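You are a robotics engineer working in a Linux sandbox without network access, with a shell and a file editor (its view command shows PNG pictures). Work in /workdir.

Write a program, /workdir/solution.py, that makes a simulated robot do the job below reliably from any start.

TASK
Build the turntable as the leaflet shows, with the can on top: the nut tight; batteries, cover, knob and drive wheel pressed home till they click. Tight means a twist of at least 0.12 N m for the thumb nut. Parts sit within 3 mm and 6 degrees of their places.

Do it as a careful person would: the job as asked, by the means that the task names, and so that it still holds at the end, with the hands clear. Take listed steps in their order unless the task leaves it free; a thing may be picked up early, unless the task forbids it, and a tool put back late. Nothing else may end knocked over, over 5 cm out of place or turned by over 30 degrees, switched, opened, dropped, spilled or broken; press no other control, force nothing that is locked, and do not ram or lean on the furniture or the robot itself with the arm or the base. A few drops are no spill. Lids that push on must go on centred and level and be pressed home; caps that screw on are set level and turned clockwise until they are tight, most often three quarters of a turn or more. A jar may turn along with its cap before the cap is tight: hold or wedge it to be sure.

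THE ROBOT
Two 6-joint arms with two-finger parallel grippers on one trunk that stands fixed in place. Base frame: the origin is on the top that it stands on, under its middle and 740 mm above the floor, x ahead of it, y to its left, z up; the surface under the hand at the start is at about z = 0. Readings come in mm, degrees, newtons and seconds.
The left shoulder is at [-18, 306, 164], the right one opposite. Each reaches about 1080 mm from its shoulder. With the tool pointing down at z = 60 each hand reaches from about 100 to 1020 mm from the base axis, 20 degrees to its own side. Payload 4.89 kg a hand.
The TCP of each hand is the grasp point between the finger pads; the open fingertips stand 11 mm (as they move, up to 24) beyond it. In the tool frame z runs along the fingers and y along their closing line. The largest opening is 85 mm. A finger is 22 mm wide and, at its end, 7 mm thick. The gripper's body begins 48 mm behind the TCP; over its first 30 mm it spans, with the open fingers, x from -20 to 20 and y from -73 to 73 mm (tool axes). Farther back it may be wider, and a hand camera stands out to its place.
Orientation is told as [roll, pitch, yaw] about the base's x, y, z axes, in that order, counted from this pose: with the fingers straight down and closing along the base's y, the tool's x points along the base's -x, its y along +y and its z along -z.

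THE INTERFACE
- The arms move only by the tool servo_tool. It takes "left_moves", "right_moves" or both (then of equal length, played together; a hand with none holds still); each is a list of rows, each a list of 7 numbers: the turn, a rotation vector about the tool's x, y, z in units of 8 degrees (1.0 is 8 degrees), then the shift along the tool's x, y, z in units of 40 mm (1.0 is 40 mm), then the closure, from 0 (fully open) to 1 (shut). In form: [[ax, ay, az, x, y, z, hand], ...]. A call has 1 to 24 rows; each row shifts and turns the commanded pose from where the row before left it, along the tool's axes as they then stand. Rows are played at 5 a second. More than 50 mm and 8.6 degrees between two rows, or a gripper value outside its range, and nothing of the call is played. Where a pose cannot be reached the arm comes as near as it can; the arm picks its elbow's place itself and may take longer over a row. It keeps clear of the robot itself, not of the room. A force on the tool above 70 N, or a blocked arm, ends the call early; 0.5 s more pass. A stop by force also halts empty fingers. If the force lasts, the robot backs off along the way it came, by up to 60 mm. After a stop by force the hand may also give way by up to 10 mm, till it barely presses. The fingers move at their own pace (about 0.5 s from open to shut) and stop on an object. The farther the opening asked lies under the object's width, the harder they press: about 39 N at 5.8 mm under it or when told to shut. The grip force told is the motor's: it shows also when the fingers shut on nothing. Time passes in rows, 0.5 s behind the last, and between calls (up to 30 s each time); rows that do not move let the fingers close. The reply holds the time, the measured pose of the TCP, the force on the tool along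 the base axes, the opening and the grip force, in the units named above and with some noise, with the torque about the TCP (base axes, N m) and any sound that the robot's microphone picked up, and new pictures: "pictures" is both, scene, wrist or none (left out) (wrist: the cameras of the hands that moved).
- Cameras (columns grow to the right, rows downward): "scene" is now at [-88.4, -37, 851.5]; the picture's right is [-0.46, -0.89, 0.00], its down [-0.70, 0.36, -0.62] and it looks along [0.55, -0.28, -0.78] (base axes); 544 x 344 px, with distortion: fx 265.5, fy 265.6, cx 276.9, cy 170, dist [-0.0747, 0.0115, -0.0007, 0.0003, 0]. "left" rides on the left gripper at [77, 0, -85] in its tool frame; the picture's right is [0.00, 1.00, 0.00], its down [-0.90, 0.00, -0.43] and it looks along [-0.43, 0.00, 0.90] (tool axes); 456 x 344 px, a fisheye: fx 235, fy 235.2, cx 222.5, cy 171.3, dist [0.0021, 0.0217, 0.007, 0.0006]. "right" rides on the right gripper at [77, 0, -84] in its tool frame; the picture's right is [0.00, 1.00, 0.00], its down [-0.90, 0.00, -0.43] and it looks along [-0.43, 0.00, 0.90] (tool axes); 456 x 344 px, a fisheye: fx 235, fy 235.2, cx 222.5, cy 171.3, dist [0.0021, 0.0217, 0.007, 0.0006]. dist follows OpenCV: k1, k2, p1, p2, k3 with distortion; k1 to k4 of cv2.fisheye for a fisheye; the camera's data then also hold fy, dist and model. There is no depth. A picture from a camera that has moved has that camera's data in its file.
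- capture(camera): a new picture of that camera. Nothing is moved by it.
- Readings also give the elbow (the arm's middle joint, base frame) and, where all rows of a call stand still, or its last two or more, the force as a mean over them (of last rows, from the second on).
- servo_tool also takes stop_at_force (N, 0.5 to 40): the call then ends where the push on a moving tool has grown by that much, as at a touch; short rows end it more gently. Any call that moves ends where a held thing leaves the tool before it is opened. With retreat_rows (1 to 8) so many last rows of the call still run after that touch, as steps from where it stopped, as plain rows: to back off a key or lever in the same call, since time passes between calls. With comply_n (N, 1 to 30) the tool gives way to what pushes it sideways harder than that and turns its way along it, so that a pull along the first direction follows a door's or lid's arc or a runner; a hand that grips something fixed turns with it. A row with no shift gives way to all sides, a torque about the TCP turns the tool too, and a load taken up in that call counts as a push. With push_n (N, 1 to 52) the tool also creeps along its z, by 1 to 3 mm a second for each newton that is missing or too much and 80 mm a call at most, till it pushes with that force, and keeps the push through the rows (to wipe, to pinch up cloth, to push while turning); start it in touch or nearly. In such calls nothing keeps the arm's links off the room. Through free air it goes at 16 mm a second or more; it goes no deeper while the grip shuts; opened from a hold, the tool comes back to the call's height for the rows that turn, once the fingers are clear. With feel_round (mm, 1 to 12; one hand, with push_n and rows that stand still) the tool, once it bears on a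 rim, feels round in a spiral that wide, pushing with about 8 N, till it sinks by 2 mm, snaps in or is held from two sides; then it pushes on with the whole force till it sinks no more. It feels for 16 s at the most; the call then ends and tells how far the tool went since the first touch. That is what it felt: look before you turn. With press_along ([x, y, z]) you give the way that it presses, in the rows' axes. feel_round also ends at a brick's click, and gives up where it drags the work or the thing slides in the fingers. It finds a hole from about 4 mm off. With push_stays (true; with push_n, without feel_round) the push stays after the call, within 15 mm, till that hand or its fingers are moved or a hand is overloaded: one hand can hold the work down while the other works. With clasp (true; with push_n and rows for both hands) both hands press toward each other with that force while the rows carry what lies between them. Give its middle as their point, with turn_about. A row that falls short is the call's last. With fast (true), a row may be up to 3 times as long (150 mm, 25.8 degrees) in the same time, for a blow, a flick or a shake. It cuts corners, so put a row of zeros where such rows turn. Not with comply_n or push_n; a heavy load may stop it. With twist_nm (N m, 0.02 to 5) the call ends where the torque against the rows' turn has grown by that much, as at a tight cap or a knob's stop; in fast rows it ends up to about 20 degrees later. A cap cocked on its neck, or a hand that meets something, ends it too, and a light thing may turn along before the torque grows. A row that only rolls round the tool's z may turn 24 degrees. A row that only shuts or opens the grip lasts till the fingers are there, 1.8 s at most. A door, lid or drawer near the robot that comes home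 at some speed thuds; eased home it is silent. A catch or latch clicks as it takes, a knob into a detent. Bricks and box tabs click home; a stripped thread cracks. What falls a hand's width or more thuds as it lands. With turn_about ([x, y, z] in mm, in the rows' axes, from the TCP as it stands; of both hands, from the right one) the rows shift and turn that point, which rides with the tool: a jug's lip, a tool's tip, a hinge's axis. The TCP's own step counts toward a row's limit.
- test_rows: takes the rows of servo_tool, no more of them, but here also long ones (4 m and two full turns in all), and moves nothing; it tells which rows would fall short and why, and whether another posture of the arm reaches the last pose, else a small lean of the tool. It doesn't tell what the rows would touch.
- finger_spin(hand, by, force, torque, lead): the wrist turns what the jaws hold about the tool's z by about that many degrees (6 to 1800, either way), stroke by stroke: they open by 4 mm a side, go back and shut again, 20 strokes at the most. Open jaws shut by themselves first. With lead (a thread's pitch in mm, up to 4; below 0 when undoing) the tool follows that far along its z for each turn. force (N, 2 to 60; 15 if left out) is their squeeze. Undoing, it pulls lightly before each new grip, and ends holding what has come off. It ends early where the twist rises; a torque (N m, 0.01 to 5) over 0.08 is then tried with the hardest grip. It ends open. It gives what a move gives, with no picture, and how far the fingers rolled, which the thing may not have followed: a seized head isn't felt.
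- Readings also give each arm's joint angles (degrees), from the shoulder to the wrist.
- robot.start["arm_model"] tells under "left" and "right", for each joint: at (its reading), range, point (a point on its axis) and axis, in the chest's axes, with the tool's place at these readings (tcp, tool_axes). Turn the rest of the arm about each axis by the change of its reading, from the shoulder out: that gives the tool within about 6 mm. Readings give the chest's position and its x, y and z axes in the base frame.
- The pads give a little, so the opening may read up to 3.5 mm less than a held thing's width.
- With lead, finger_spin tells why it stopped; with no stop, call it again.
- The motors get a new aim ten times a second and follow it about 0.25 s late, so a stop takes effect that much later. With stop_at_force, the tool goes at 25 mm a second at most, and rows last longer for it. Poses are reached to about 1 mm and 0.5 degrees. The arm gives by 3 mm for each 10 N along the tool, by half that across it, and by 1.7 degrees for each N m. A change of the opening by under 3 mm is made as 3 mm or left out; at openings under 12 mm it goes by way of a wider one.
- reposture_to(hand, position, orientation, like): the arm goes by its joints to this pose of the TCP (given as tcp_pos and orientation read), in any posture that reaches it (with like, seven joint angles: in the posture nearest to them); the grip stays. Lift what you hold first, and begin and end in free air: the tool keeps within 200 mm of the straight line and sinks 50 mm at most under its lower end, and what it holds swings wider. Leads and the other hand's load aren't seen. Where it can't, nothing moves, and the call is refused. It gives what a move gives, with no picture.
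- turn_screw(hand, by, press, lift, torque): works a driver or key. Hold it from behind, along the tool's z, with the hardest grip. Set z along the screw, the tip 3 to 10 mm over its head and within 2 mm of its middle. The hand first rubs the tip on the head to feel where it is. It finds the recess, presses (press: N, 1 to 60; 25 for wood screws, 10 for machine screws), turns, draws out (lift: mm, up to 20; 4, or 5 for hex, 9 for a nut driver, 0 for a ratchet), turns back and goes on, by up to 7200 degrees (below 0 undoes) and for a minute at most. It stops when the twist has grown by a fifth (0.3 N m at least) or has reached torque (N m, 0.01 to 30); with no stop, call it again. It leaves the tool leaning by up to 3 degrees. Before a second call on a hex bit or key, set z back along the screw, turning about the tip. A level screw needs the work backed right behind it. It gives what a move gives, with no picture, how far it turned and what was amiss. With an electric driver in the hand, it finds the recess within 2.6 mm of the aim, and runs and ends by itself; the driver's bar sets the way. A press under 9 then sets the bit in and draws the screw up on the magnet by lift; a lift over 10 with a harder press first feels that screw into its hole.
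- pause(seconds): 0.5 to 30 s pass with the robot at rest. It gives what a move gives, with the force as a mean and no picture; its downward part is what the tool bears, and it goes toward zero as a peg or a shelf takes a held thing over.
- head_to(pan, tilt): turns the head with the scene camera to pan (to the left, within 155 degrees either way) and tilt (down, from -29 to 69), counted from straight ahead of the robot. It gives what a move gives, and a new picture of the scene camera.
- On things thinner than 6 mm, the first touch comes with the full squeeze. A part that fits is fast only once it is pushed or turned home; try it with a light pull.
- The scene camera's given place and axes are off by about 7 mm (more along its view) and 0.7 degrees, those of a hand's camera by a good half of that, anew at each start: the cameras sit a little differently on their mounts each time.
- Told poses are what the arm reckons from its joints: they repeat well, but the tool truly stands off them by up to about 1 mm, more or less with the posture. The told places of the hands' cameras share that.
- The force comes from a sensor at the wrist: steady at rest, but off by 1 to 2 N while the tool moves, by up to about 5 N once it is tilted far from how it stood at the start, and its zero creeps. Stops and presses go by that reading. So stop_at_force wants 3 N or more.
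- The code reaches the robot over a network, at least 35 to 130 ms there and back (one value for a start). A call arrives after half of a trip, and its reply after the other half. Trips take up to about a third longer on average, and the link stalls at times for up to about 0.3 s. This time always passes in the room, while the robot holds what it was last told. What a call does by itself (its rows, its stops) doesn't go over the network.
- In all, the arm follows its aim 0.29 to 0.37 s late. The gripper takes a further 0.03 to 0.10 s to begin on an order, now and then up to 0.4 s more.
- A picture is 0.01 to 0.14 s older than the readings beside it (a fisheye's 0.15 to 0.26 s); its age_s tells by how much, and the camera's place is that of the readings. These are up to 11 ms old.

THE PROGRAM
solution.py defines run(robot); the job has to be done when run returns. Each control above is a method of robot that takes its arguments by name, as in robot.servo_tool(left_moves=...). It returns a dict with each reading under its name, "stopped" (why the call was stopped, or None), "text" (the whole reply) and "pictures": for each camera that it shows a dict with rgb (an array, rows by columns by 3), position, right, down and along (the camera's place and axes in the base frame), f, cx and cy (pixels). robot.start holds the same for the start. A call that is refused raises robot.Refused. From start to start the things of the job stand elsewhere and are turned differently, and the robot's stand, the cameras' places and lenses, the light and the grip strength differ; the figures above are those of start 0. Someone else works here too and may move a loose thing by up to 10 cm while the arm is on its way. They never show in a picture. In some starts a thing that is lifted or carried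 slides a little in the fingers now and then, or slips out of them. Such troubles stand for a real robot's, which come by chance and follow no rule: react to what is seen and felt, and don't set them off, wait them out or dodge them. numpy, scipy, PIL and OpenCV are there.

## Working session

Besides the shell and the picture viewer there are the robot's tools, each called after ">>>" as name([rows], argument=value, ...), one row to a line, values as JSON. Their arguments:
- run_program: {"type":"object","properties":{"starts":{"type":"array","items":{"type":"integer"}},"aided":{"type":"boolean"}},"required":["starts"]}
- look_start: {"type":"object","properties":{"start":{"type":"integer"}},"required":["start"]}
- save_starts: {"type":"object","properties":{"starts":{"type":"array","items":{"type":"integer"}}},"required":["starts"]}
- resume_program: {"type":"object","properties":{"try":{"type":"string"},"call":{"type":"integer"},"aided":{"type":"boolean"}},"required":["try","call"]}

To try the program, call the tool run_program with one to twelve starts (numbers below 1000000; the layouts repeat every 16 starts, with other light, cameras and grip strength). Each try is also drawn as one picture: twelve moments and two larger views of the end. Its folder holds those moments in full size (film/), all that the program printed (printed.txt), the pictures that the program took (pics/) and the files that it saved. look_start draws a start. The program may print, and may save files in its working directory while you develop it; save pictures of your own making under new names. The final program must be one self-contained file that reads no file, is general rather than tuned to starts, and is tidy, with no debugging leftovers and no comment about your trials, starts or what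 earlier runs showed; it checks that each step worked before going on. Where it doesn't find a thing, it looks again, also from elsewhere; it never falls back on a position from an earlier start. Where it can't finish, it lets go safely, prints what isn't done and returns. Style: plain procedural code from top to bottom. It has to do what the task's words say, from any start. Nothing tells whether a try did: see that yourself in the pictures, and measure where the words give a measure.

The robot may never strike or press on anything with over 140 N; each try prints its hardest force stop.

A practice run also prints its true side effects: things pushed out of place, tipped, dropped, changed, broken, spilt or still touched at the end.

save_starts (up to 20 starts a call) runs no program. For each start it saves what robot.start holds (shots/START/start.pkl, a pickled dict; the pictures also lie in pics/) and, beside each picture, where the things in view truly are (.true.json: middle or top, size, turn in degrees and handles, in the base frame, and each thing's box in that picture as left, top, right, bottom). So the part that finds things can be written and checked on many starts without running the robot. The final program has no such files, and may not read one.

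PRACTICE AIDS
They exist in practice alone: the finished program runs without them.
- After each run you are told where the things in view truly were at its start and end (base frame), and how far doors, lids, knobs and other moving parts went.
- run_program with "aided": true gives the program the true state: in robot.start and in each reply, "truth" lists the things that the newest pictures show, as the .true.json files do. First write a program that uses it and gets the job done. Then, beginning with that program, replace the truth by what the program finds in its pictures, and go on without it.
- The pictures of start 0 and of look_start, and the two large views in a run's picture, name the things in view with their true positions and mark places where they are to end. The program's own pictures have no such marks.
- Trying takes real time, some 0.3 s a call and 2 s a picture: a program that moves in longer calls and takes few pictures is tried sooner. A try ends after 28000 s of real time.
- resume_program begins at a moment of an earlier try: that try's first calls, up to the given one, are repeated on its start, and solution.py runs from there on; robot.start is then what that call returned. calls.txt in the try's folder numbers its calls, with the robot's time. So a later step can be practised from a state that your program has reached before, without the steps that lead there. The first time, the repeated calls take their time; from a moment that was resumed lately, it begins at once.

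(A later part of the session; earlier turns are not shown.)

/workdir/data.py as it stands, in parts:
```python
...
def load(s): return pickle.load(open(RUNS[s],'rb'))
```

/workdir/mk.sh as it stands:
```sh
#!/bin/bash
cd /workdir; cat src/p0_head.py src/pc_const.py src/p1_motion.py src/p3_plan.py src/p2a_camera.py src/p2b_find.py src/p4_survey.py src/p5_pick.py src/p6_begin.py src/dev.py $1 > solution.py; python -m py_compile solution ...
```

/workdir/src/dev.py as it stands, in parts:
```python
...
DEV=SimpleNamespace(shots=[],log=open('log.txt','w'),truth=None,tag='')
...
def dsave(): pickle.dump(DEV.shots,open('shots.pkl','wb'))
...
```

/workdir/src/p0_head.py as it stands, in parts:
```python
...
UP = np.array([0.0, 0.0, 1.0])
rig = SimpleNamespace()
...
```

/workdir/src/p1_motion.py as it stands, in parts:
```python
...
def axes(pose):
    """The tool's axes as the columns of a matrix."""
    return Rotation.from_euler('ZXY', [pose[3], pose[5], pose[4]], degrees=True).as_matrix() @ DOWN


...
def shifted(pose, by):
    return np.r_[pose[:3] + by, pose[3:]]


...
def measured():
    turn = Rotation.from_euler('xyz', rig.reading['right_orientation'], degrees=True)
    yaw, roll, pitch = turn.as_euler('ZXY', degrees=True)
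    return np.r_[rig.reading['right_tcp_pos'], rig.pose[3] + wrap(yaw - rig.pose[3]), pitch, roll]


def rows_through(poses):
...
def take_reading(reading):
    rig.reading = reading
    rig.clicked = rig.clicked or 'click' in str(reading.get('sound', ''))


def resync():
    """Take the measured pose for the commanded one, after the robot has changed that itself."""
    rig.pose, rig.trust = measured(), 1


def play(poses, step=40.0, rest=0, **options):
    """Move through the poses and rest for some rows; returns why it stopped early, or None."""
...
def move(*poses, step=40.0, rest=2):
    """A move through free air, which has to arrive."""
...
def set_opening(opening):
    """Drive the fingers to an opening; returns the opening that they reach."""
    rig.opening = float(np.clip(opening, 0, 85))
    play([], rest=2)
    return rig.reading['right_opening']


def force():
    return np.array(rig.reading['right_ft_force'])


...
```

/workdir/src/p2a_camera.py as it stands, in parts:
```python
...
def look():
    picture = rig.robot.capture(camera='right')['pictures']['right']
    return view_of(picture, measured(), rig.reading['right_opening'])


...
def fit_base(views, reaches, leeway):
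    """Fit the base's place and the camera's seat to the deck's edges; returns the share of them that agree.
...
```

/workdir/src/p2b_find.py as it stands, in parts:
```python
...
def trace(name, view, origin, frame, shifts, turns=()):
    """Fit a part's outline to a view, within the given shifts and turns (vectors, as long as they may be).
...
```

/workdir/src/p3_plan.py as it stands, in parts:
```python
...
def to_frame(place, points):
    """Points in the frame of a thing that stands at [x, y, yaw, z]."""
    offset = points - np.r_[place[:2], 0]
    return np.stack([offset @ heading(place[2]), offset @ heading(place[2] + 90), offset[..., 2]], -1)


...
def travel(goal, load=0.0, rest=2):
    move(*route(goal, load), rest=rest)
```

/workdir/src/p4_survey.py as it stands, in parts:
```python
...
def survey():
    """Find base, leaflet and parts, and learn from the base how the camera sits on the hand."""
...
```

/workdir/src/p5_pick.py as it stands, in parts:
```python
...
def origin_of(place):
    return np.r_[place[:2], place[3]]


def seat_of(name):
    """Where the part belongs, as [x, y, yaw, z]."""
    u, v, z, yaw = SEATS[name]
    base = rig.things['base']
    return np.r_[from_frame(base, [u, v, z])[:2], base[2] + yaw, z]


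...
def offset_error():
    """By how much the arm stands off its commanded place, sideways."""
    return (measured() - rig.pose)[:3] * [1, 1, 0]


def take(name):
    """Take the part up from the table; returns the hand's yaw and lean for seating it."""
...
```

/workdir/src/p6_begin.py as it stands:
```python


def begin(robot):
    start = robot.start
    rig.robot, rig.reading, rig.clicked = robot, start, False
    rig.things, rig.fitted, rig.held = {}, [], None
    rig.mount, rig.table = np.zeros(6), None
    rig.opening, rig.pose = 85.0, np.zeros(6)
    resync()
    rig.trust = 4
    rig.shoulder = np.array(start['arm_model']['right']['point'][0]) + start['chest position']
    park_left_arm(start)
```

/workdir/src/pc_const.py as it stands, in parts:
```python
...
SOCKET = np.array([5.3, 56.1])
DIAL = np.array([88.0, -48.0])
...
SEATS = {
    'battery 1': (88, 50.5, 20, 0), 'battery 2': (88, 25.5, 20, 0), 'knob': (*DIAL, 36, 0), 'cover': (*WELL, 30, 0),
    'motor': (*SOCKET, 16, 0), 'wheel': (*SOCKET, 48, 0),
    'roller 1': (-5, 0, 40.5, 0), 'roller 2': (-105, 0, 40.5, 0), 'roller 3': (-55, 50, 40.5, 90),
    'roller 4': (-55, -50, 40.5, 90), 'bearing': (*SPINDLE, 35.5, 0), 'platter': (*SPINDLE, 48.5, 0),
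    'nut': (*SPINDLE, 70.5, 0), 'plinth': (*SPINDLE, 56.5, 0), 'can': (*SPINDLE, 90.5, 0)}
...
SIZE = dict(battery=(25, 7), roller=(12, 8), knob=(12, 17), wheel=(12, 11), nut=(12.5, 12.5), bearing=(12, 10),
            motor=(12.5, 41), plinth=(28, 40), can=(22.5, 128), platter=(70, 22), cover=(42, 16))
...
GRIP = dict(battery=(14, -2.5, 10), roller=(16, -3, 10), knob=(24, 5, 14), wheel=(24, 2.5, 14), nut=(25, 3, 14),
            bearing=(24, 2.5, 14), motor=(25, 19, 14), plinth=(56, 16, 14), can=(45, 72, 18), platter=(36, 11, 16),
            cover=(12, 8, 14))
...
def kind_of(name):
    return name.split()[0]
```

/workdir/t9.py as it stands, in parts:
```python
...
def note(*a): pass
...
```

```bash
cd /workdir && sed -n 1,150p runs/013_start3/log.txt | cut -c1-210
```

```text
[11] calibrate 0.85
[11] [ 1.6  0.4  0.  -0.   0.2 -0.4] {'base': array([ 339.7, -469.4,  -75.2]), 'leaflet': array([ 546., -564.,  -79.]), 'can': array([ 462., -784.,    0.,    0.]), 'plinth': array([ 478., -700.,    0.,    0.]),
[12] sight battery 1 0.85 0.66 [ 1.2  0.6 -1.   0. ]
[13] sight battery 1 0.81 0.65 [ 0.2 -0.2  0.2  0. ]
[13] grip battery 1 14.1 22.8 [-0.5  0.4  0.1 -0.1  0.1  0. ] [-0.5 -0.4  0.4]
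[14] in hand 0.36 0.1800000000000045
[14] seat pose [ 411.1 -541.6   41.4  -75.2    0.     0. ]
[15] hand check 0.36 [ 0.   0.  -0.4]
[16] hand check 0.36 [ 0.   0.  -0.8]
[16] base 0.725 [ 0.5 -2.6 -0.7]
[16] entry battery 1 at [-0.3 -0.  41.4] F [ 0.4 -0.6  0. ] T [1.1 0.3 0. ] open 14.1 
[16] touch battery 1 at [ 0.3 -0.2 27.7] F [-0.4 -1.  -0.5] T [1.1 0.2 0.1] open 14.1 stop
[16]  push battery 1 at [ 0.3 -0.2 27.7] F [-0.8 -0.4  3. ] T [1.6 0.2 0.1] open 14.1 
[16]  push battery 1 at [ 0.4 -0.2 27.6] F [-1.6  0.   5.9] T [1.6 0.2 0.2] open 14.1 
[16]  push battery 1 at [ 0.4 -0.3 27.3] F [-3.2  0.5 10.8] T [ 1.9 -0.2  0.2] open 14.1 
[16] time: 73.8
left_tcp_pos: [380.4, 260.7, 369.7]
left_orientation: [0.0, 0.0, 0.0]
left_ft_force: [-0.2, -0.6, -0.1]
left_torque: [0.1, -0.02, -0.01]
left_opening: 85.2
left_gripper_force: 0.0
left_joint angles: [4.4, -21.6, 0.0, 103.9, 82.3, 90.0, 4.5]
left_elbow: [-97.1, 425.0, 558.8]
right_tcp_pos: [410.6, -542.0, 48.8]
right_orientation: [0.4, -0.1, -75.3]
right_ft_force: [-3.2, 0.5, 10.8]
right_torque: [0.19, -0.02, 0.02]
right_opening: 14.1
right_gripper_force: 21.9
right_joint angles: [-40.5, -1.2, 0.0, 140.9, 140.0, 89.8, 34.8]
right_elbow: [58.0, -409.0, 589.1]
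right joints allow a turn about the tool's z of: [140.0, -210.0]
chest position: [0.1, 0.1, 164.1]
chest axes: [[1.0, 0.0, 0.0001], [0.0, 1.0, -0.0002], [-0.0001, 0.0002, 1.0]]
head pan, tilt: [-28.8, 47.0]
[16] ease battery 1 at [ 0.4 -0.3 27.3] F [-0.9 -0.4  3.2] T [ 1.3 -0.3  0.4] open 14.1 
[17] open battery 1 at [ 0.4 -0.8 28.2] F [-2.1 -1.1  3.1] T [0.8 0.  0.1] open 18.0 
[18] tip battery 1 at [-0.2  0.6 33.6] F [ 0.  -0.8  0.7] T [ 1.3 -0.3  0. ] open 0.0 stop
[18]  press battery 1 at [-0.2  0.6 33.5] F [-0.6 -0.3  3.1] T [ 1.4 -0.4  0. ] open 0.0 
[18]  press battery 1 at [-0.3  0.7 32.5] F [-0.3  0.9  6. ] T [ 1.4 -0.1  0.1] open 0.0 
[18]  press battery 1 at [-0.2  0.7 32.3] F [-0.5  3.5  8.8] T [ 1.9 -0.1  0.1] open 0.0 
[18] SOUND {'heard': 'snap'}
[18]  press battery 1 at [ 0.   0.7 29.3] F [0.5 0.3 4.6] T [ 0.9  0.9 -0.1] open 0.0 
[18]  press battery 1 at [ 0.1  0.6 28.9] F [ 1.9 -0.7  6.1] T [ 0.6  0.5 -0.2] open 0.0 
[18]  press battery 1 at [ 0.2  0.6 27.7] F [ 0.7 -0.6  7.6] T [ 1.2  0.4 -0.2] open 0.0 
[18]  press battery 1 at [ 0.2  0.6 27.6] F [-1.6  1.3 11.4] T [ 1.4  1.1 -0.1] open 0.0 
[18]  press battery 1 at [ 0.2  0.7 27.5] F [-0.9  1.3 16.4] T [1.5 0.7 0. ] open 0.0 
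[18]  press battery 1 at [ 0.2  0.7 27.5] F [-3.9  2.9 20.2] T [ 1.7  1.2 -0.1] open 0.0 
[18]  press battery 1 at [ 0.2  0.7 27.4] F [-2.3  2.3 22.2] T [1.7 1.  0. ] open 0.0 
[18]  press battery 1 at [ 0.2  0.7 27.4] F [-3.6  3.5 27.6] T [ 1.6  1.2 -0.2] open 0.0 
[18]  press battery 1 at [ 0.3  0.8 27.4] F [-4.1  4.1 30.5] T [ 1.3  1.5 -0.1] open 0.0 
[18]  press battery 1 at [ 0.4  0.8 27.4] F [-5.4  4.6 36.2] T [ 2.2  1.4 -0.1] open 0.0 
[18]  press battery 1 at [ 0.4  0.9 27.3] F [-6.   5.3 38.7] T [ 2.1  1.4 -0.2] open 0.0 
[18]  press battery 1 at [ 0.4  0.9 27.3] F [-7.   6.2 44.7] T [ 2.5  2.1 -0.1] open 0.0 
[18]  press battery 1 at [ 0.4  1.  27.3] F [-7.7  6.4 47.5] T [ 2.7  2.  -0.1] open 0.0 
[20] sight battery 2 0.86 0.68 [ 1.8  0.9 -1.   0. ]
[21] sight battery 2 0.84 0.67 [-0.2 -0.4 -0.3  0. ]
[21] grip battery 2 14.1 21.0 [-0.5  0.3 -0.2 -0.1 -0.2 -0.2] [ 0.2 -0.4  0.7]
[22] in hand 0.37 0.06000000000000464
[22] seat pose [ 386.8 -548.3   41.4  -75.3    0.     0. ]
[23] hand check 0.38 [0.  0.  0.4]
[24] hand check 0.36 [ 0.   0.  -0.8]
[24] base 0.75 [4.2 5.3 1.5]
[24] entry battery 2 at [-0.1 -0.3 42.3] F [-0.3 -0.7 -0.1] T [ 1.2 -0.3 -0.2] open 14.1 
[24] touch battery 2 at [ 0.  -0.1 29.1] F [ 0.5 -0.3  0.1] T [ 0.5  0.1 -0.4] open 14.1 stop
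[24]  push battery 2 at [-0.  -0.2 29. ] F [0.  0.1 2.9] T [ 0.8  0.9 -0.2] open 14.1 
[24]  push battery 2 at [ 0.  -0.1 29. ] F [-1.2  2.2  9.1] T [ 0.4  1.9 -0.2] open 14.1 
[24]  push battery 2 at [ 0.  -0.1 29. ] F [-1.7  2.  11.8] T [ 0.7  2.  -0.9] open 14.1 
[24] time: 123.5
left_tcp_pos: [380.4, 260.7, 369.7]
left_orientation: [0.0, 0.0, 0.0]
left_ft_force: [0.3, -0.8, 0.2]
left_torque: [0.11, 0.04, -0.01]
left_opening: 85.2
left_gripper_force: 0.1
left_joint angles: [4.4, -21.6, 0.0, 103.9, 82.3, 90.0, 4.5]
left_elbow: [-97.1, 425.0, 558.8]
right_tcp_pos: [387.4, -547.4, 50.2]
right_orientation: [-0.4, 0.0, -75.3]
right_ft_force: [-1.7, 2.0, 11.8]
right_torque: [0.07, 0.2, -0.09]
right_opening: 14.1
right_gripper_force: 21.4
right_joint angles: [-43.4, -4.2, 0.0, 143.2, 138.7, 90.4, 31.9]
right_elbow: [41.8, -392.8, 588.0]
right joints allow a turn about the tool's z of: [140.0, -200.0]
chest position: [0.1, 0.1, 164.1]
chest axes: [[1.0, 0.0, 0.0001], [0.0, 1.0, -0.0002], [-0.0001, 0.0002, 1.0]]
head pan, tilt: [-28.8, 47.0]
[24] ease battery 2 at [-0.  -0.2 29. ] F [-0.3  0.1  3.1] T [ 0.8  0.6 -0.5] open 14.1 
[25] open battery 2 at [ 0.  -0.  29.1] F [0.6 0.3 3.6] T [ 0.6  0.9 -0.5] open 18.0 
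[26] tip battery 2 at [-0.1 -0.4 34. ] F [ 0.  -0.3  0.4] T [ 0.7 -0.1 -0.1] open 0.0 stop
[26]  press battery 2 at [ 0.  -0.2 33.5] F [-0.6  0.3  3.2] T [ 0.6 -0.1 -0.1] open 0.0 
[26]  press battery 2 at [-0.1  0.1 33.1] F [-1.   0.8  6.3] T [1.  0.3 0. ] open 0.0 
[26]  press battery 2 at [-0.   0.4 32.2] F [-1.   1.6  8.3] T [ 1.1  0.  -0.2] open 0.0 
[26]  press battery 2 at [ 0.   0.5 32.1] F [-2.7  2.1 11.5] T [ 1.   0.2 -0.1] open 0.0 
[26]  press battery 2 at [ 0.1  0.7 32. ] F [-3.   2.8 14.4] T [ 1.2  0.5 -0.4] open 0.0 
[26] SOUND {'heard': 'snap'}
[26]  press battery 2 at [ 0.1  0.1 27.7] F [-1.1  0.3  8.5] T [1.6 1.  0.1] open 0.0 
[26]  press battery 2 at [ 0.2  0.1 27.6] F [-1.6  1.  11.4] T [1.7 0.7 0. ] open 0.0 
[26]  press battery 2 at [ 0.2  0.2 27.5] F [-2.   1.5 14.3] T [2.  1.1 0.1] open 0.0 
[26]  press battery 2 at [ 0.2  0.3 27.5] F [-3.3  2.6 20. ] T [2.1 1.3 0. ] open 0.0 
[26]  press battery 2 at [ 0.1  0.5 27.4] F [-3.9  3.2 23.3] T [ 2.3  1.7 -0.2] open 0.0 
[26]  press battery 2 at [ 0.2  0.5 27.4] F [-5.1  4.4 28.9] T [ 2.1  2.2 -0.1] open 0.0 
[26]  press battery 2 at [ 0.2  0.5 27.4] F [-5.8  5.  31.9] T [ 2.3  2.2 -0.2] open 0.0 
[26]  press battery 2 at [ 0.3  0.5 27.4] F [-6.8  5.7 37.4] T [ 2.7  2.7 -0.2] open 0.0 
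[26]  press battery 2 at [ 0.3  0.5 27.4] F [-7.5  6.3 40.2] T [ 2.7  2.6 -0.2] open 0.0 
[26]  press battery 2 at [ 0.1  0.6 27.3] F [-8.6  7.1 45.9] T [ 3.   2.9 -0.1] open 0.0 
[26]  press battery 2 at [ 0.1  0.6 27.3] F [-9.1  7.7 48.7] T [ 3.   3.3 -0.2] open 0.0 
[28] sight knob 0.95 0.7 [-0.3 -0.9  0.   0. ]
[29] sight knob 0.92 0.69 [0.3 0.  0.  0. ]
[29] grip knob 23.7 19.1 [ 0.3 -0.1  0.4 -0.3 -0.2  0.1] [ 0.  -0.4  1. ]
[30] in hand 0.4 0.5700000000000915
[30] seat pose [ 316.4 -566.5   64.6  -60.1    0.     0. ]
[31] hand check 0.41 [0.  0.  0.4]
[32] hand check 0.41 [0.  0.  0.4]
[32] base 0.775 [-1.6 -1.   0.4]
[32] entry knob at [-0.4 -0.1 52.1] F [ 0.  -0.3  0.4] T [ 0.8 -0.1  0. ] open 23.7 
[32] touch knob at [ 0.3  0.2 35.2] F [ 0.1 -0.1  0.8] T [ 0.  -0.2 -0.2] open 23.7 stop
[32]  push knob at [ 0.4  0.2 35.2] F [-0.2  0.2  3.2] T [ 0.1 -0.2 -0.3] open 23.7 
[32]  push knob at [ 0.8  0.4 35.1] F [-0.8  1.5  8.9] T [ 0.4  0.4 -0.2] open 23.7 
[32]  push knob at [ 0.8  0.1 35. ] F [ 0.3  1.1 11.4] T [ 0.6  0.1 -0.3] open 23.7 
[32] SOUND {'heard': 'snap'}
[32]  push knob at [ 0.6  0.1 33.9] F [-2.5  3.5 13.4] T [ 1.5  0.6 -0.6] open 23.7 
[32]  push knob at [ 0.6  0.5 32.8] F [-2.2  2.6 15. ] T [ 0.9  0.2 -0.8] open 23.7 
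[32]  push knob at [ 0.8  0.5 32.2] F [ 0.6  1.6 15.8] T [ 1.   0.1 -0.7] open 23.7 
[32] time: 176.9
left_tcp_pos: [380.4, 260.7, 369.7]
left_orientation: [0.0, 0.0, 0.0]
left_ft_force: [0.2, -0.9, -0.1]
left_torque: [0.14, 0.03, 0.0]
left_opening: 85.2
left_gripper_force: 0.1
left_joint angles: [4.4, -21.6, 0.0, 103.9, 82.3, 90.0, 4.5]
left_elbow: [-97.1, 425.0, 558.8]
right_tcp_pos: [317.1, -567.5, 61.2]
right_orientation: [0.1, -0.1, -60.1]
right_ft_force: [0.6, 1.6, 15.8]
right_torque: [0.1, 0.01, -0.07]
right_opening: 23.7
right_gripper_force: 18.9
right_joint angles: [-56.9, -16.7, 0.0, 149.9, 133.3, 89.9, 3.3]
right_elbow: [-1.0, -314.0, 571.0]
right joints allow a turn about the tool's z of: [170.0, -170.0]
chest position: [0.1, 0.1, 164.1]
chest axes: [[1.0, 0.0, 0.0002], [0.0, 1.0, -0.0003], [-0.0002, 0.0003, 1.0]]
head pan, tilt: [-28.8, 47.0]
[32] ease knob at [ 0.7  0.5 32.2] F [ 3.  -1.4  3. ] T [ 0.1 -0.4 -0.7] open 23.7 
[33] open knob at [ 0.8  0.6 32.1] F [-0.2 -0.1  0.5] T [ 0.3 -0.3 -0.4] open 32.1 
```

```bash
cd /workdir && sed -n '151,$p' runs/013_start3/log.txt | grep '^\[' | grep -v 'time:' | awk '/ press/{n++; if(n>6 && n%4) next} !/ press/{if($0!~/SOUND/) n=0} {print}' | sed 's/ T \[[^]]*\]//' | cut -c1-140
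```

```text
[34] tip knob at [-0.1  0.4 51.3] F [-0.1 -0.5  1.2] open 0.0 stop
[34]  press knob at [-0.2  0.4 51.3] F [-0.6  0.4  3.4] open 0.0 
[34]  press knob at [-0.   0.4 51.2] F [-1.5  1.6  9.2] open 0.0 
[34]  press knob at [ 0.1  0.5 51.2] F [-2.1  2.8 13.3] open 0.0 
[34]  press knob at [ 0.1  0.5 51.2] F [-3.2  3.6 18. ] open 0.0 
[34]  press knob at [ 0.2  0.5 51.1] F [-1.3  2.8 20.2] open 0.0 
[34]  press knob at [ 0.2  0.6 51.1] F [-5.   5.7 26.9] open 0.0 
[34]  press knob at [ 0.2  0.5 51. ] F [-3.2  6.1 34.9] open 0.0 
[34]  press knob at [ 0.2  0.6 50.9] F [-5.8  9.7 52. ] open 0.0 
[36] sight cover 0.84 0.57 [ 2.1  1.5 -1.   0. ]
[37] sight cover 0.74 0.44 [ 0.3 -0.1 -0.2  0. ]
[37] grip cover 12.0 21.0 [ 0.2 -0.2 -0.   0.1 -0.1 -0.2] [ 0.4 -0.2  0.6]
[38] in hand 0.38 -0.209999999999971
[38] seat pose [ 399.4 -544.5   61.9  -75.1    0.     0. ]
[39] hand check 0.36 [ 0.   0.  -0.8]
[40] hand check 0.37 [ 0.   0.  -0.4]
[40] base 0.7894736842105263 [ 3.7 -5.3 -0.7]
[40] entry cover at [-0.2  0.2 42. ] F [0.  0.  0.7] open 12.0 
[40] touch cover at [ 0.   0.1 31. ] F [ 0.  -0.5  1.1] open 12.0 stop
[40]  push cover at [ 0.1  0.1 30.9] F [-0.6  0.   3.3] open 12.0 
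[40]  push cover at [ 0.1  0.2 30.9] F [-1.8  0.9  9.3] open 12.0 
[40]  push cover at [ 0.2  0.2 30.8] F [-2.3  1.5 12.1] open 12.0 
[40]  push cover at [ 0.2  0.3 30.7] F [-3.6  2.2 17.6] open 12.0 
[40] ease cover at [ 0.1  0.1 31. ] F [-0.8  0.1  1.5] open 12.0 
[41] open cover at [ 0.1  0.1 30.9] F [-0.1 -0.5  0.8] open 20.1 
[42] tip cover at [ 0.4  0.4 47.4] F [ 0.4 -0.3  1.6] open 0.0 stop
[42]  press cover at [ 0.4  0.4 47.4] F [-0.1 -0.2  3.8] open 0.0 
[42]  press cover at [ 0.5  0.5 47.3] F [-1.3  1.   9.5] open 0.0 
[42]  press cover at [ 0.5  0.5 47.2] F [-2.1  1.5 12.5] open 0.0 
[42]  press cover at [ 0.6  0.6 47.1] F [-3.3  2.5 18.1] open 0.0 
[42]  press cover at [ 0.7  0.5 47. ] F [-3.9  3.  20.9] open 0.0 
[42] SOUND {'heard': 'snap'}
[42]  press cover at [ 0.1  0.3 46.2] F [-4.5  3.5 23.7] open 0.0 
[42]  press cover at [ 0.2  0.4 46.2] F [-6.4  5.  32. ] open 0.0 
[42]  press cover at [ 0.2  0.4 46.1] F [-9.7  7.6 48.6] open 0.0 
[44] sight motor 0.79 0.5 [-1.8  1.5  0.   0. ]
[45] sight motor 0.82 0.44 [ 0.6 -0.   0.   0. ]
[45] grip motor 24.3 18.2 [ 0.1 -0.9 -0.2 -0.2 -0.1 -0.1] [ 0.  -0.7  1.3]
[46] in hand 0.38 0.29999999999998794
[46] seat pose [ 397.6 -461.4   59.2  -30.1    5.     0. ]
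[47] hand check 0.41 [0. 0. 1.]
[48] hand check 0.38 [ 0.   0.  -0.6]
[48] base 0.8142857142857143 [-1.9  2.8  1.3]
[48] entry motor at [-0.1 -0.1 38.2] F [ 0.5 -0.2  0.6] open 24.3 
[48] touch motor at [ 0.5  0.6 13.8] F [ 1.6 -0.6  2. ] open 24.3 stop
[48]  push motor at [ 0.5  0.6 13.8] F [0.1 0.1 4.4] open 24.3 
[48]  push motor at [ 0.5  0.6 13.8] F [-1.3  1.  10.3] open 24.3 
[48] ease motor at [ 0.1  0.2 13.8] F [ 0.6 -0.3  1.7] open 24.3 
[49] open motor at [-0.   0.2 13.8] F [ 0.6 -0.5  1. ] open 33.6 
[51] sight wheel 0.78 0.69 [-0.6 -0.3  0.   0. ]
[52] sight wheel 0.67 0.66 [ 0.3 -0.3  0.   0. ]
[52] grip wheel 23.7 19.3 [-0.3 -0.1 -0.  -0.2  0.   0. ] [ 0.7 -0.2  0.8]
[53] in hand 0.49 0.3000000000000273
[53] seat pose [ 395.8 -460.1   74.1  -30.     0.     0. ]
[54] hand check 0.52 [0.  0.  0.2]
[55] hand check 0.52 [ 0.   0.  -0.2]
[55] base 0.8214285714285714 [ 3.7 -4.9 -0.7]
[55] entry wheel at [ 0.2 -0.1 66.1] F [ 0.4 -0.6  0.7] open 23.7 
[55] touch wheel at [ 0.2  0.6 48.2] F [ 0.5 -0.4  1.4] open 23.7 stop
[55]  push wheel at [ 0.3  0.7 48.2] F [ 0.  -0.1  3.6] open 23.7 
[55]  push wheel at [ 0.4  0.8 48. ] F [-1.1  0.6  8.9] open 23.7 
[55]  push wheel at [ 0.5  1.  48. ] F [-1.7  1.2 11.8] open 23.7 
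[55] SOUND {'heard': 'snap'}
[55]  push wheel at [-0.   0.8 46.7] F [-0.8  0.5 14.6] open 23.7 
[55]  push wheel at [ 0.5  1.2 46. ] F [-1.6  0.5 15.4] open 23.7 
[55] ease wheel at [-0.3  0.4 45.9] F [ 1.6 -0.9  0.8] open 23.7 
[56] open wheel at [-0.3  0.4 45.8] F [ 0.3 -0.6  0.4] open 32.1 
[57] tip wheel at [ 0.7 -0.3 58. ] F [ 0.  -0.4  1.1] open 0.0 stop
[57]  press wheel at [ 0.7 -0.2 57.9] F [-0.5 -0.2  3.4] open 0.0 
[57]  press wheel at [ 0.9 -0.1 57.7] F [-1.2  0.2  8.6] open 0.0 
[57]  press wheel at [ 1.   0.5 57.6] F [-1.9  0.3 11.8] open 0.0 
[57]  press wheel at [ 0.9  0.5 57.5] F [-1.6  0.2 16.9] open 0.0 
[57]  press wheel at [ 1.1  0.6 57.4] F [-1.7  0.2 19.6] open 0.0 
[57]  press wheel at [ 1.2  0.7 57.4] F [-2.1  0.5 22.4] open 0.0 
[57]  press wheel at [ 1.6  0.9 57.3] F [-3.6  1.4 30.9] open 0.0 
[57]  press wheel at [ 1.7  0.9 57.1] F [-5.6  2.  47.2] open 0.0 
[59] sight roller 1 0.89 0.65 [ 0.1 -0.8 12.3  0. ]
[60] sight roller 1 0.82 0.64 [-0.5  0.3  1.9  0. ]
[60] grip roller 1 15.9 18.8 [ 0.9  0.2 -0.2 -0.1  0.1  0.1] [ 0.5 -0.3  1.2]
[61] in hand 0.32 0.5700000000000017
[61] seat pose [ 339.3 -465.1   61.4  -75.1    0.     0. ]
[62] hand check 0.34 [ 0.   0.  -0.3]
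[63] hand check 0.35 [0. 0. 0.]
[63] base 0.0 [ 1.8  0.5 -0.3]
[63] entry roller 1 at [-0.2 -0.3 54.6] F [ 0.  -0.4  0.3] open 15.9 
[63] touch roller 1 at [ 0.  0. 41.] F [ 0.7 -0.6  0.6] open 15.9 stop
[63]  push roller 1 at [ 0.   0.  40.9] F [-0.1 -0.1  3.3] open 15.9 
[63]  push roller 1 at [ 0.1  0.1 40.9] F [-1.7  1.1  9.2] open 15.9 
[63]  push roller 1 at [ 0.1  0.1 40.9] F [-2.3  1.7 12.5] open 15.9 
[63] ease roller 1 at [ 0.1  0.1 40.9] F [-0.1  0.   3.4] open 15.9 
[64] open roller 1 at [-0.   0.2 39.9] F [ 0.4 -0.4  0.4] open 24.0 
[66] sight roller 2 0.89 0.68 [ 1.8 -0.7 12.8  0. ]
[67] sight roller 2 0.82 0.66 [-0.6  0.3  0.3  0. ]
[67] grip roller 2 15.9 21.6 [-0.2  0.  -0.3 -0.2  0.  -0.2] [ 0.2 -0.3  0.4]
[68] in hand 0.32 -0.3000000000000024
[68] seat pose [ 313.8 -368.5   61.4  -75.1    0.     0. ]
[69] hand check 0.33 [ 0.   0.  -0.1]
[70] hand check 0.33 [ 0.  0. -0.]
[70] base 0.0 [-0.2 -0.1 -0.1]
[70] entry roller 2 at [-0.   0.  54.2] F [ 0.  -0.9  0.5] open 15.9 
[70] touch roller 2 at [-0.5  0.1 41.1] F [ 0.5 -0.6  0.9] open 15.9 stop
[70]  push roller 2 at [-0.5  0.1 41.1] F [-0.3 -0.5  3.5] open 15.9 
[70]  push roller 2 at [-0.4  0.2 41.1] F [-1.6  0.   9.8] open 15.9 
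[70]  push roller 2 at [-0.4  0.4 41.1] F [-2.9  0.3 13.3] open 15.9 
[70] ease roller 2 at [-0.4  0.3 41.1] F [ 0.6 -0.8  0.9] open 15.9 
[71] open roller 2 at [-0.4  0.3 41. ] F [ 0.4 -0.7  0.7] open 24.0 
[73] sight roller 3 0.9 0.66 [ 1.5 -0.7 15.   0. ]
[74] sight roller 3 0.78 0.63 [-0.4  0.8 -3.3  0. ]
[74] grip roller 3 15.9 21.1 [ 0.3 -0.2  0.   0.   0.   0. ] [ 0.5 -0.1  0.3]
[75] in hand 0.32 0.3299999999999956
[75] seat pose [ 375.  -404.    61.4   14.9    0.     0. ]
[76] hand check 0.31 [0.  0.  0.8]
[77] hand check 0.35 [ 0.   0.  -1.7]
[77] base 0.7586206896551724 [1.3 6.5 0.7]
[77] entry roller 3 at [-0.2 -0.6 53.4] F [ 0.6 -0.4  0.6] open 15.9 
[77] touch roller 3 at [ 0.1  0.1 40.9] F [ 0.7 -0.2  1.8] open 15.9 stop
[77]  push roller 3 at [ 0.1  0.2 40.9] F [-0.2  0.   4.2] open 15.9 
[77]  push roller 3 at [ 0.1  0.2 40.9] F [-1.9  0.7 10.4] open 15.9 
[77] ease roller 3 at [ 0.1  0.2 40.9] F [ 0.6 -0.3  1.4] open 15.9 
[78] open roller 3 at [ 0.1  0.2 40.8] F [ 0.5 -0.2  1.1] open 24.0 
[80] sight roller 4 0.91 0.67 [ 0.4 -0.5 13.   0. ]
[81] sight roller 4 0.83 0.65 [0.1 0.1 1.1 0. ]
[81] grip roller 4 15.9 19.0 [-0.1 -0.1 -0.3  0.3  0.   0.2] [ 0.1 -0.4  1.1]
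[82] in hand 0.33 0.9000000000000091
[82] seat pose [ 278.9 -430.8   61.3   14.9    0.     5. ]
[83] hand check 0.34 [0.  0.  0.7]
[84] hand check 0.37 [0.  0.  1.6]
[84] base 0.0 [ 0.3 -1.  -2.7]
[84] entry roller 4 at [ 0.2  0.  54.3] F [ 0.9 -0.3  0.6] open 15.9 
[84] touch roller 4 at [-0.1  0.4 41.1] F [ 0.8 -0.8  1.5] open 15.9 stop
[84]  push roller 4 at [-0.1  0.3 41.1] F [-0.1 -0.2  4.1] open 15.9 
[84]  push roller 4 at [-0.1  0.4 41.1] F [-2.1  1.  10.1] open 15.9 
[84] ease roller 4 at [-0.4 -0.4 41.3] F [ 2.4 -2.9  1.2] open 15.9 
[85] open roller 4 at [-1.2  0.5 41.1] F [ 1.  -0.9  0.8] open 24.0 
[87] sight bearing 0.82 0.73 [0.6 0.3 0.  0. ]
[88] sight bearing 0.53 0.73 [ 0.4 -0.2  0.   0. ]
[88] grip bearing 23.7 19.3 [ 0.2 -0.3 -0.2 -0.2 -0.1  0.1] [ 0.4 -0.5  1.3]
[89] in hand 0.63 -0.30000000000005256
[89] seat pose [ 327.  -416.2   61.6  -30.3    0.     0. ]
[90] hand check 0.65 [0. 0. 0.]
[91] hand check 0.62 [0. 0. 0.]
[91] base 0.8888888888888888 [-2.3 -0.8  1.8]
[91] entry bearing at [-0.4 -0.7 85.5] F [ 0.3 -0.5  0.2] open 23.7 
[91] touch bearing at [-0.2 -0.2 70.9] F [ 0.7 -0.6  0.7] open 23.7 stop
[91]  push bearing at [-0.2 -0.2 70.9] F [-0.4  0.   3.8] open 23.7 
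[91]  push bearing at [-0.2 -0.2 70.9] F [-2.   0.8  9.8] open 23.7 
[91]  push bearing at [-0.1 -0.1 70.4] F [-1.7  0.4 10.9] open 23.7 
[91] ease bearing at [-0.1 -0.1 70.4] F [ 3.2 -1.8  2.9] open 23.7 
[92] open bearing at [-0.3 -0.6 69.9] F [ 0.5 -0.4  0.4] open 32.1 
[94] sight platter 0.91 0.47 [ 3.8 -0.6  0.   0. ]
[95] sight platter 0.87 0.43 [0.3 0.6 0.  0. ]
[95] grip platter 35.7 25.7 [-0.   0.3 -0.2 -0.1  0.2  0. ] [-0.2 -0.4  1. ]
[96] in hand 0.39 -0.41999999999998283
[96] seat pose [ 326.6 -416.3   82.3  -30.2    0.     0. ]
[97] hand check 0.37 [ 0.   0.  -0.4]
[98] hand check 0.37 [0.  0.  0.2]
[98] base 0.5774647887323944 [-1.2  0.4  0.2]
[98] entry platter at [ 0.4 -0.2 85.1] F [ 0.8 -0.5 -1.1] open 35.7 
[98] touch platter at [ 0.5 -0.3 80.9] F [ 0.6 -0.7  1.2] open 35.7 stop
[98]  push platter at [ 0.6 -0.3 80.9] F [-0.4 -0.3  4. ] open 35.7 
[98]  push platter at [ 0.6 -0.3 80.9] F [-1.1  0.1  6.9] open 35.7 
[98]  push platter at [ 0.6 -0.3 80.9] F [-2.6  0.8 12.7] open 35.7 
[98] ease platter at [ 0.6 -0.3 80.9] F [ 0.4 -0.8  1.3] open 35.7 
[99] open platter at [ 0.6 -0.3 80.8] F [ 0.5 -0.7  0.9] open 44.4 
[101] sight nut 0.92 0.67 [ 0.3 -1.2  0.   0. ]
[102] sight nut 0.89 0.68 [0.3 0.2 0.  0. ]
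[102] grip nut 24.9 19.6 [-0.3 -0.7 -0.8  0.1  0.3 -0. ] [ 0.6 -0.5  0.6]
[103] in hand 0.44 0.0
[103] seat pose [ 326.4 -416.3   97.1  -30.1    0.     0. ]
[104] hand check 0.44 [0. 0. 0.]
[105] hand check 0.43 [ 0.   0.  -0.2]
[105] base 0.7384615384615385 [-0.4 -2.6  0.1]
```

```bash
cd /workdir && python - <<'E'
import pickle,cv2,numpy as np
d=pickle.load(open('runs/013_start3/shots.pkl','rb'))
ims=[]
for i in (76,83,90,91,92,97,98,99):
    im=np.ascontiguousarray(d[i]['pic']['rgb'][60:330,90:360,::-1]); im=cv2.resize(im,None,fx=1.6,fy=1.6,interpolation=cv2.INTER_CUBIC); cv2.putText(im,str(i),(5,20),0,0.6,(0,255,255),2); ims.append(im)
cv2.imwrite('v/a.png',np.vstack([np.hstack(ims[:4]),np.hstack(ims[4:])]))
E
ls v | head -80
```

```text
a.png
b.png
m_left.png
m_right.png
m_scene.png
```

View /workdir/v/a.png

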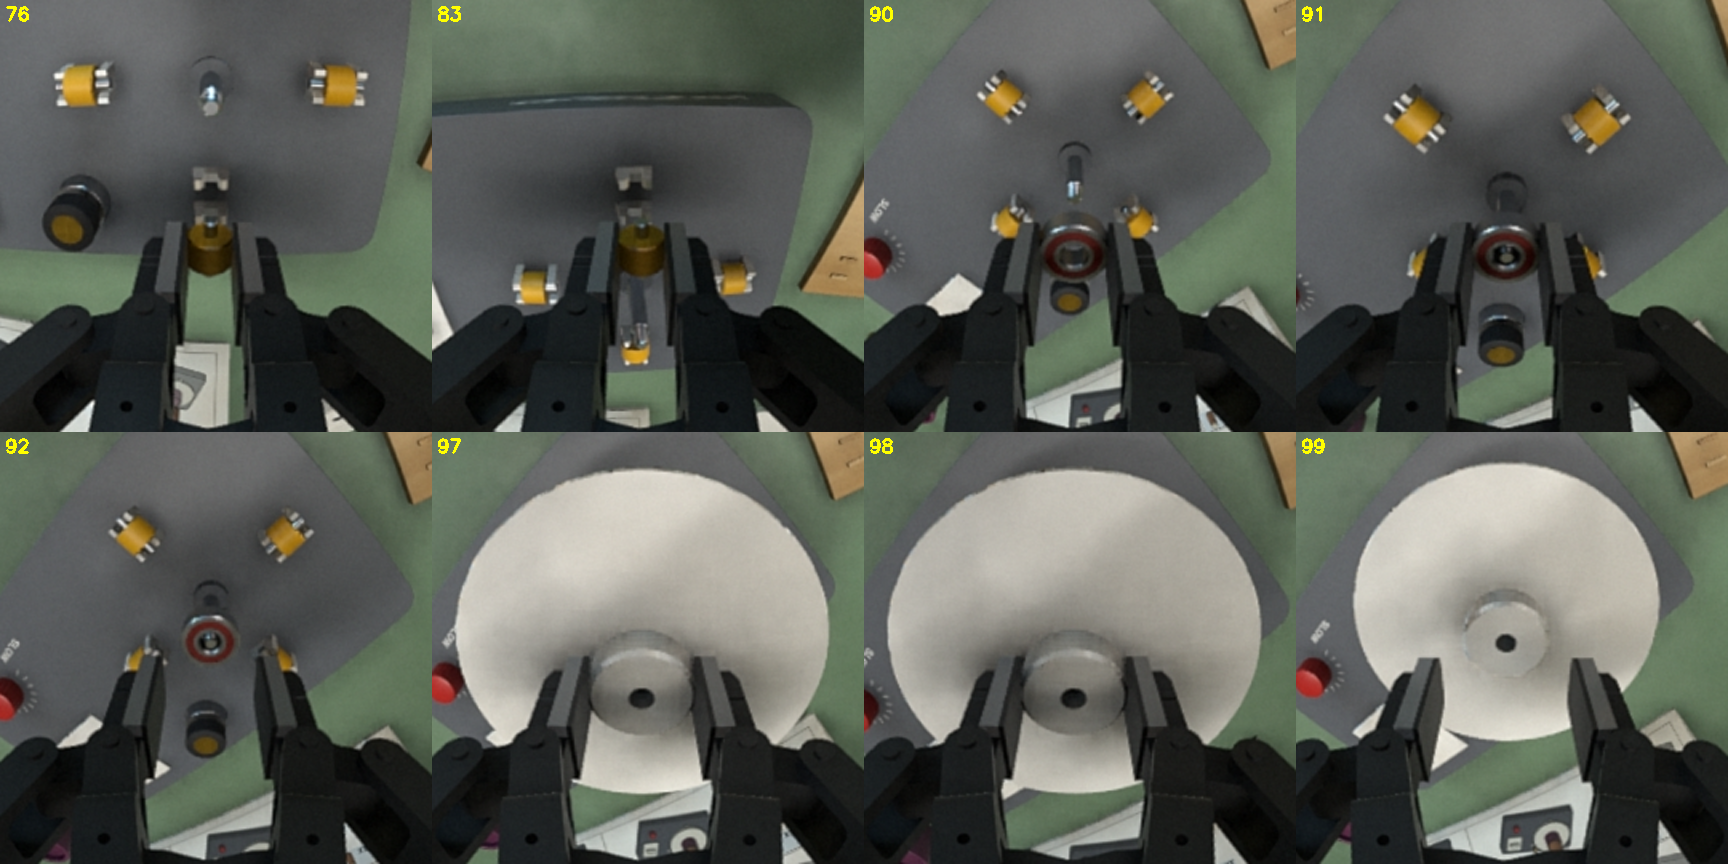

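```bash
cd /workdir && python - <<'E'
s=open('src/pc_const.py').read()
s=s.replace("(88, 50.5, 20, 0), 'battery 2': (88, 25.5, 20, 0), 'knob': (*DIAL, 36, 0)","(88, 50.5, 20.4, 0), 'battery 2': (88, 25.5, 20.4, 0), 'knob': (*DIAL, 34, 0)")
s=s.replace("(*SOCKET, 16, 0), 'wheel': (*SOCKET, 48, 0)","(*SOCKET, 14, 0), 'wheel': (*SOCKET, 46.5, 0)").replace("40.5","41")
open('src/pc_const.py','w').write(s)
s=open('src/p1_motion.py').read()
s=s.replace("rig.clicked or 'click' in str(reading.get('sound', ''))","rig.clicked or any(word in str(reading.get('heard')) for word in ('snap', 'click'))")
open('src/p1_motion.py','w').write(s)
E
cat > exp/d3.py <<'E'

def part_now():
    m=measured(); return m[:3]+axes(m)@rig.held.origin
def rep(tag,name):
    p=to_frame(rig.things['base'],part_now() if rig.held else measured()[:3]+24*axes(measured())[:,2])-[*SEATS[name][:2],0]
    note(tag,name,'at',p,'F',force(),'yaw',round(measured()[3],1),'open',rig.reading['right_opening'],'stop' if rig.reading['stopped'] else '')
def said(r): note([l for l in r['text'].split('\n') if not l.startswith(('left','right','chest','head','time'))])
def inhand(name):
    v=look(); m=measured(); tool=axes(m); o=part_now()
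    sc,seen,_=trace(kind_of(name),v,o,tool@rig.held.frame,[4*UP]); note('hand check',round(sc,2),seen-o); return v
def aim(name,seat,dz):
    p=seat.copy(); p[:3]=origin_of(seat_of(name))+dz*UP-axes(p)@rig.held.origin; return p
ENTRY=dict(battery=22,knob=16,cover=12,motor=22,wheel=18,roller=14,bearing=50,platter=37,nut=18,plinth=34,can=14)
def place(name,seat):
    kind=kind_of(name); e=ENTRY[kind]
    travel(aim(name,seat,e+25),load=24+GRIP[kind][1]+8)
    v=inhand(name); b=rig.things['base'].copy()
    n=fit_base([v],(3,2),np.r_[1,1,.3,np.zeros(6)]); note('base',n,(rig.things['base']-b)*10)
    move(aim(name,seat,e)); rep('entry',name)
    err=offset_error()
    for k in range(3):
        play([shifted(aim(name,seat,-8),-err)],step=2,stop_at_force=4); rep('touch',name)
        if part_now()[2]<SEATS[name][2]+3 or kind=='nut': break
        r=rig.robot.servo_tool(right_moves=rows_through([rig.pose]*3),push_n=8,feel_round=2); take_reading(r); resync(); said(r); rep('felt',name); look()
        play([],rest=2); rep('rest',name); err=origin_of(seat_of(name))-part_now(); err[2]=0
    look()
    if kind=='nut':
        for k in range(2):
            r=rig.robot.finger_spin(hand='right',by=1440,force=20,torque=0.18,lead=1.0); take_reading(r); resync(); said(r); rig.opening=rig.reading['right_opening']; rep('spun',name); look()
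    set_opening(GRIP[kind][0]+8); rep('open',name)
    rig.held=None; rig.things[name]=seat_of(name); rig.fitted.append(name)
    move(shifted(rig.pose,(SIZE[kind][1]-GRIP[kind][1]+25+40*(kind=='bearing'))*UP)); look()
def run(robot):
    begin(robot)
    try:
        survey()
        for name in list(SEATS)[6:]:
            DEV.tag=name
            seat=take(name)
            place(name,seat)
    except (Trouble,Lost) as e: print('TROUBLE',e,rig.pose)
    finally: dsave()
E
./mk.sh exp/d3.py
```

```text
(no output)
```

>>> run_program(starts=[3])

```text
start 3: the program ran to its end; ended at 312 s after 187 calls; force stops 0; side effects: turntable platter is still touched; turntable nut is still touched; picture: runs/014_start3/film.png
truly, at the start (base frame, mm): turntable base middle [340.0, -469.0, 40.0], turned -75.0 degrees; motor middle [201.0, -580.0, 21.0], turned -179.0 degrees; roller middle [322.0, -131.0, 16.0], turned -91.0 degrees; roller middle [321.0, -175.0, 16.0], turned -91.0 degrees; roller middle [320.0, -219.0, 16.0], turned -91.0 degrees; roller middle [319.0, -263.0, 16.0], turned -91.0 degrees; ball bearing middle [199.0, -701.0, 5.0], turned -172.0 degrees; platter middle [578.0, -232.0, 11.0], turned -174.0 degrees; plinth middle [478.0, -702.0, 20.0], turned 178.0 degrees; display can middle [465.0, -785.0, 64.0], turned -68.0 degrees; battery middle [257.0, -151.0, 15.0], turned -91.0 degrees; battery middle [256.0, -239.0, 15.0], turned -91.0 degrees; battery cover middle [372.0, -822.0, 8.0], turned -76.0 degrees; speed knob middle [288.0, -762.0, 9.0], turned -157.0 degrees; drive wheel middle [214.0, -746.0, 6.0], turned -170.0 degrees; thumb nut middle [408.0, -691.0, 6.0], turned -147.0 degrees
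truly, at the end (base frame, mm): turntable base middle [340.0, -469.0, 40.0], turned -75.0 degrees; motor middle [201.0, -580.0, 21.0], turned -179.0 degrees; roller middle [338.0, -464.0, 41.0], turned 105.0 degrees; roller middle [313.0, -368.0, 41.0], turned -76.0 degrees; roller middle [278.0, -428.0, 41.0], turned -165.0 degrees; roller middle [374.0, -403.0, 41.0], turned -165.0 degrees; platter middle [326.0, -415.0, 87.0], turned 161.0 degrees; plinth middle [478.0, -702.0, 20.0], turned 178.0 degrees; display can middle [465.0, -785.0, 64.0], turned -68.0 degrees; battery middle [257.0, -151.0, 15.0], turned -91.0 degrees; battery middle [256.0, -239.0, 15.0], turned -91.0 degrees; battery cover middle [372.0, -822.0, 8.0], turned -76.0 degrees; speed knob middle [288.0, -762.0, 9.0], turned -157.0 degrees; drive wheel middle [214.0, -746.0, 6.0], turned -170.0 degrees; thumb nut middle [326.0, -417.0, 104.0], turned -146.0 degrees; parts board middle [286.0, -196.0, 5.0], turned -91.0 degrees
TROUBLE the arm fell short of its aim [ 326.9 -416.9  122.2  -30.3   -0.2    0.1]
```

```bash
cd /workdir && sed -n '/sight bearing/,$p' runs/014_start3/log.txt | cut -c1-330
```

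```text
[39] sight bearing 0.81 0.72 [0.6 0.3 0.  0. ]
[40] sight bearing 0.53 0.73 [0.4 0.2 0.  0. ]
[40] grip bearing 23.7 18.8 [-0.1  0.4 -0.   0.1 -0.1 -0.1] [ 0.  -0.4  0.2]
[41] in hand 0.62 0.30000000000000365
[42] hand check 0.62 [ 0.   0.  -0.6]
[42] base 0.8 [-16.1  -3.1   2.5]
[42] entry bearing at [ 0.6  1.  86.1] F [ 0.1 -0.1  0.4] yaw -30.7 open 23.7 
[42] touch bearing at [ 0.6  0.9 71. ] F [0.  0.5 0.2] yaw -30.7 open 23.7 stop
[42] STOPPED stopped in row 3 (right hand): it sank and bears again, or is held from two sides; the commanded pose is now the measured one
[42] ['the right tool went since the first touch: [-1.0, 0.2, -3.2]', 'stopped in row 3 (right hand): it sank and bears again, or is held from two sides; the commanded pose is now the measured one']
[42] felt bearing at [ 0.1  0.2 67.8] F [ 1.1 -1.   0.5] yaw -32.4 open 23.1 stop
[43] rest bearing at [ 0.1  0.2 67.8] F [ 0.3 -0.5  0. ] yaw -32.4 open 23.1 
[43] touch bearing at [ 0.1  0.2 67.8] F [ 0.2 -0.4  0.3] yaw -32.5 open 23.1 stop
[43] STOPPED stopped in row 3 (right hand): it sank and bears again, or is held from two sides; the commanded pose is now the measured one
[43] ['the right tool went since the first touch: [0.3, 0.3, -0.3]', 'stopped in row 3 (right hand): it sank and bears again, or is held from two sides; the commanded pose is now the measured one']
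[43] felt bearing at [ 0.2  0.4 67.4] F [-1.  -0.7  0.7] yaw -32.5 open 23.1 stop
[44] rest bearing at [ 0.2  0.4 67.4] F [-0.4 -0.6  0.3] yaw -32.5 open 23.1 
[44] touch bearing at [ 0.1  0.4 67.4] F [-0.3 -0.5  0.4] yaw -32.5 open 23.1 stop
[44] STOPPED stopped in row 3 (right hand): it sank and bears again, or is held from two sides; the commanded pose is now the measured one
[44] ['the right tool went since the first touch: [0.3, 0.0, -1.2]', 'stopped in row 3 (right hand): it sank and bears again, or is held from two sides; the commanded pose is now the measured one']
[44] felt bearing at [ 0.5  0.5 66. ] F [-0.6 -0.7  1. ] yaw -32.0 open 23.1 stop
[45] rest bearing at [ 0.5  0.5 66. ] F [-0.3 -0.6  0.5] yaw -32.0 open 23.1 
[46] open bearing at [ 0.5  0.5 66. ] F [0.  0.1 0.7] yaw -32.0 open 32.7 
[48] sight platter 0.91 0.48 [ 0.  -0.3  0.   0. ]
[49] sight platter 0.87 0.43 [-0.1  0.2  0.   0. ]
[49] grip platter 35.7 25.2 [ 0.8 -0.2  0.4  0.4  0.   0. ] [-0.7 -0.6  1.6]
[50] in hand 0.38 -0.08999999999996382
[51] hand check 0.38 [0.  0.  0.2]
[51] base 0.4880952380952381 [-1.8 -0.   0.6]
[51] entry platter at [ 0.8 -0.1 85.4] F [ 0.  -0.5 -0.7] yaw -30.1 open 35.7 
[51] touch platter at [ 0.6 -0.4 80.2] F [ 0.5 -0.6 -0.7] yaw -30.1 open 35.7 stop
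[51] ['the right tool went since the first touch: [0.7, 1.2, -2.1]']
[51] felt platter at [-0.   0.7 77.6] F [-2.3 -0.3  7.8] yaw -31.3 open 35.7 
[52] rest platter at [-0.   0.8 77.6] F [-2.4  0.1  8. ] yaw -31.3 open 35.7 
[52] touch platter at [-0.2  1.4 77.2] F [ 0.1 -0.8  0.5] yaw -31.0 open 35.7 stop
[52] ['the right tool went since the first touch: [-1.5, 0.5, -1.8]']
[52] felt platter at [-0.8  0.  75.5] F [ 0.1 -3.7  7.5] yaw -30.2 open 35.1 
[53] rest platter at [-0.9  0.1 75.5] F [ 0.4 -3.3  7.4] yaw -30.2 open 35.1 
[53] touch platter at [-0.9  0.1 75.5] F [ 3.7 -2.4  0. ] yaw -30.2 open 35.1 stop
[53] ['the right tool went since the first touch: [1.0, -0.6, -2.1]']
[53] felt platter at [-1.1  1.  73.5] F [-4.6  5.5  6.2] yaw -31.2 open 35.1 
[54] rest platter at [-1.1  1.  73.5] F [-4.5  5.7  6.2] yaw -31.3 open 35.1 
[55] open platter at [-1.   1.1 73.5] F [ 0.1 -0.2  0.7] yaw -31.3 open 44.1 
[57] sight nut 0.92 0.68 [ 0.  -0.9  0.   0. ]
[58] sight nut 0.89 0.68 [ 0.5 -0.   0.   0. ]
[58] grip nut 24.9 19.0 [-0.4 -0.4  0.3  0.2 -0.3 -0.1] [ 0.4 -0.1  0.8]
[59] in hand 0.45 0.0
[60] hand check 0.44 [ 0.   0.  -0.2]
[60] base 0.6794871794871795 [0.9 0.2 0.2]
```

```bash
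cd /workdir && python - <<'E'
import pickle
for r in ('003','004','005','008'):
    try:
        d=pickle.load(open('runs/%s_start0/shots.pkl'%r,'rb')); print(r,list(d))
    except Exception as e: print(r,e)
E
ls runs/014_start3 runs/014_start3/film; cat start0/pics/000_scene.json | head -c 600
```

```text
003 ['a', 'l0', 'l1', 'l2', 'l3', 'l4', 'l5', 'l6', 'b0', 'b1', 'b2', 'b3', 'p0', 't0', 't1']
004 ['l0', 'l1', 'l2', 'l3', 'l4', 'l5', 'b0', 'b1', 'b2', 'b3', 'b4', 'b5', 'b6', 'b7', 'b8', 'b9', 'b10', 'b11', 'b12', 'b13', 'b14', 'b15']
005 ['b0', 'b1', 'b2', 'b3', 'b4', 'b5', 'b6', 'b7', 'b8', 'b9', 'b10', 'b11', 'b12', 'b13', 'b14', 'b15', 'b16', 'b17', 'b18', 'b19']
008 ['g-90_0', 'g-90_0.5', 'g-90_0.78', 'g-90_1', 'g0_0.78', 'tip']
runs/014_start3:
calls.txt
film
film.png
log.txt
pics
printed.txt
shots.pkl
solution.py

runs/014_start3/film:
00_0s.png
01_17s.png
02_40s.png
03_61s.png
04_81s.png
05_100s.png
06_112s.png
07_135s.png
08_162s.png
09_215s.png
10_272s.png
11_312s.png
{"position": [-88.4, -37.0, 851.5], "right": [-0.4586, -0.8886, 0.0], "down": [-0.697, 0.3597, -0.6203], "along": [0.5513, -0.2845, -0.7843], "f": 265.5, "cx": 276.9, "cy": 170.0, "fy": 265.6, "dist": [-0.0747, 0.0115, -0.0007, 0.0003, 0], "model": "radial", "age_s": 0.034}
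```

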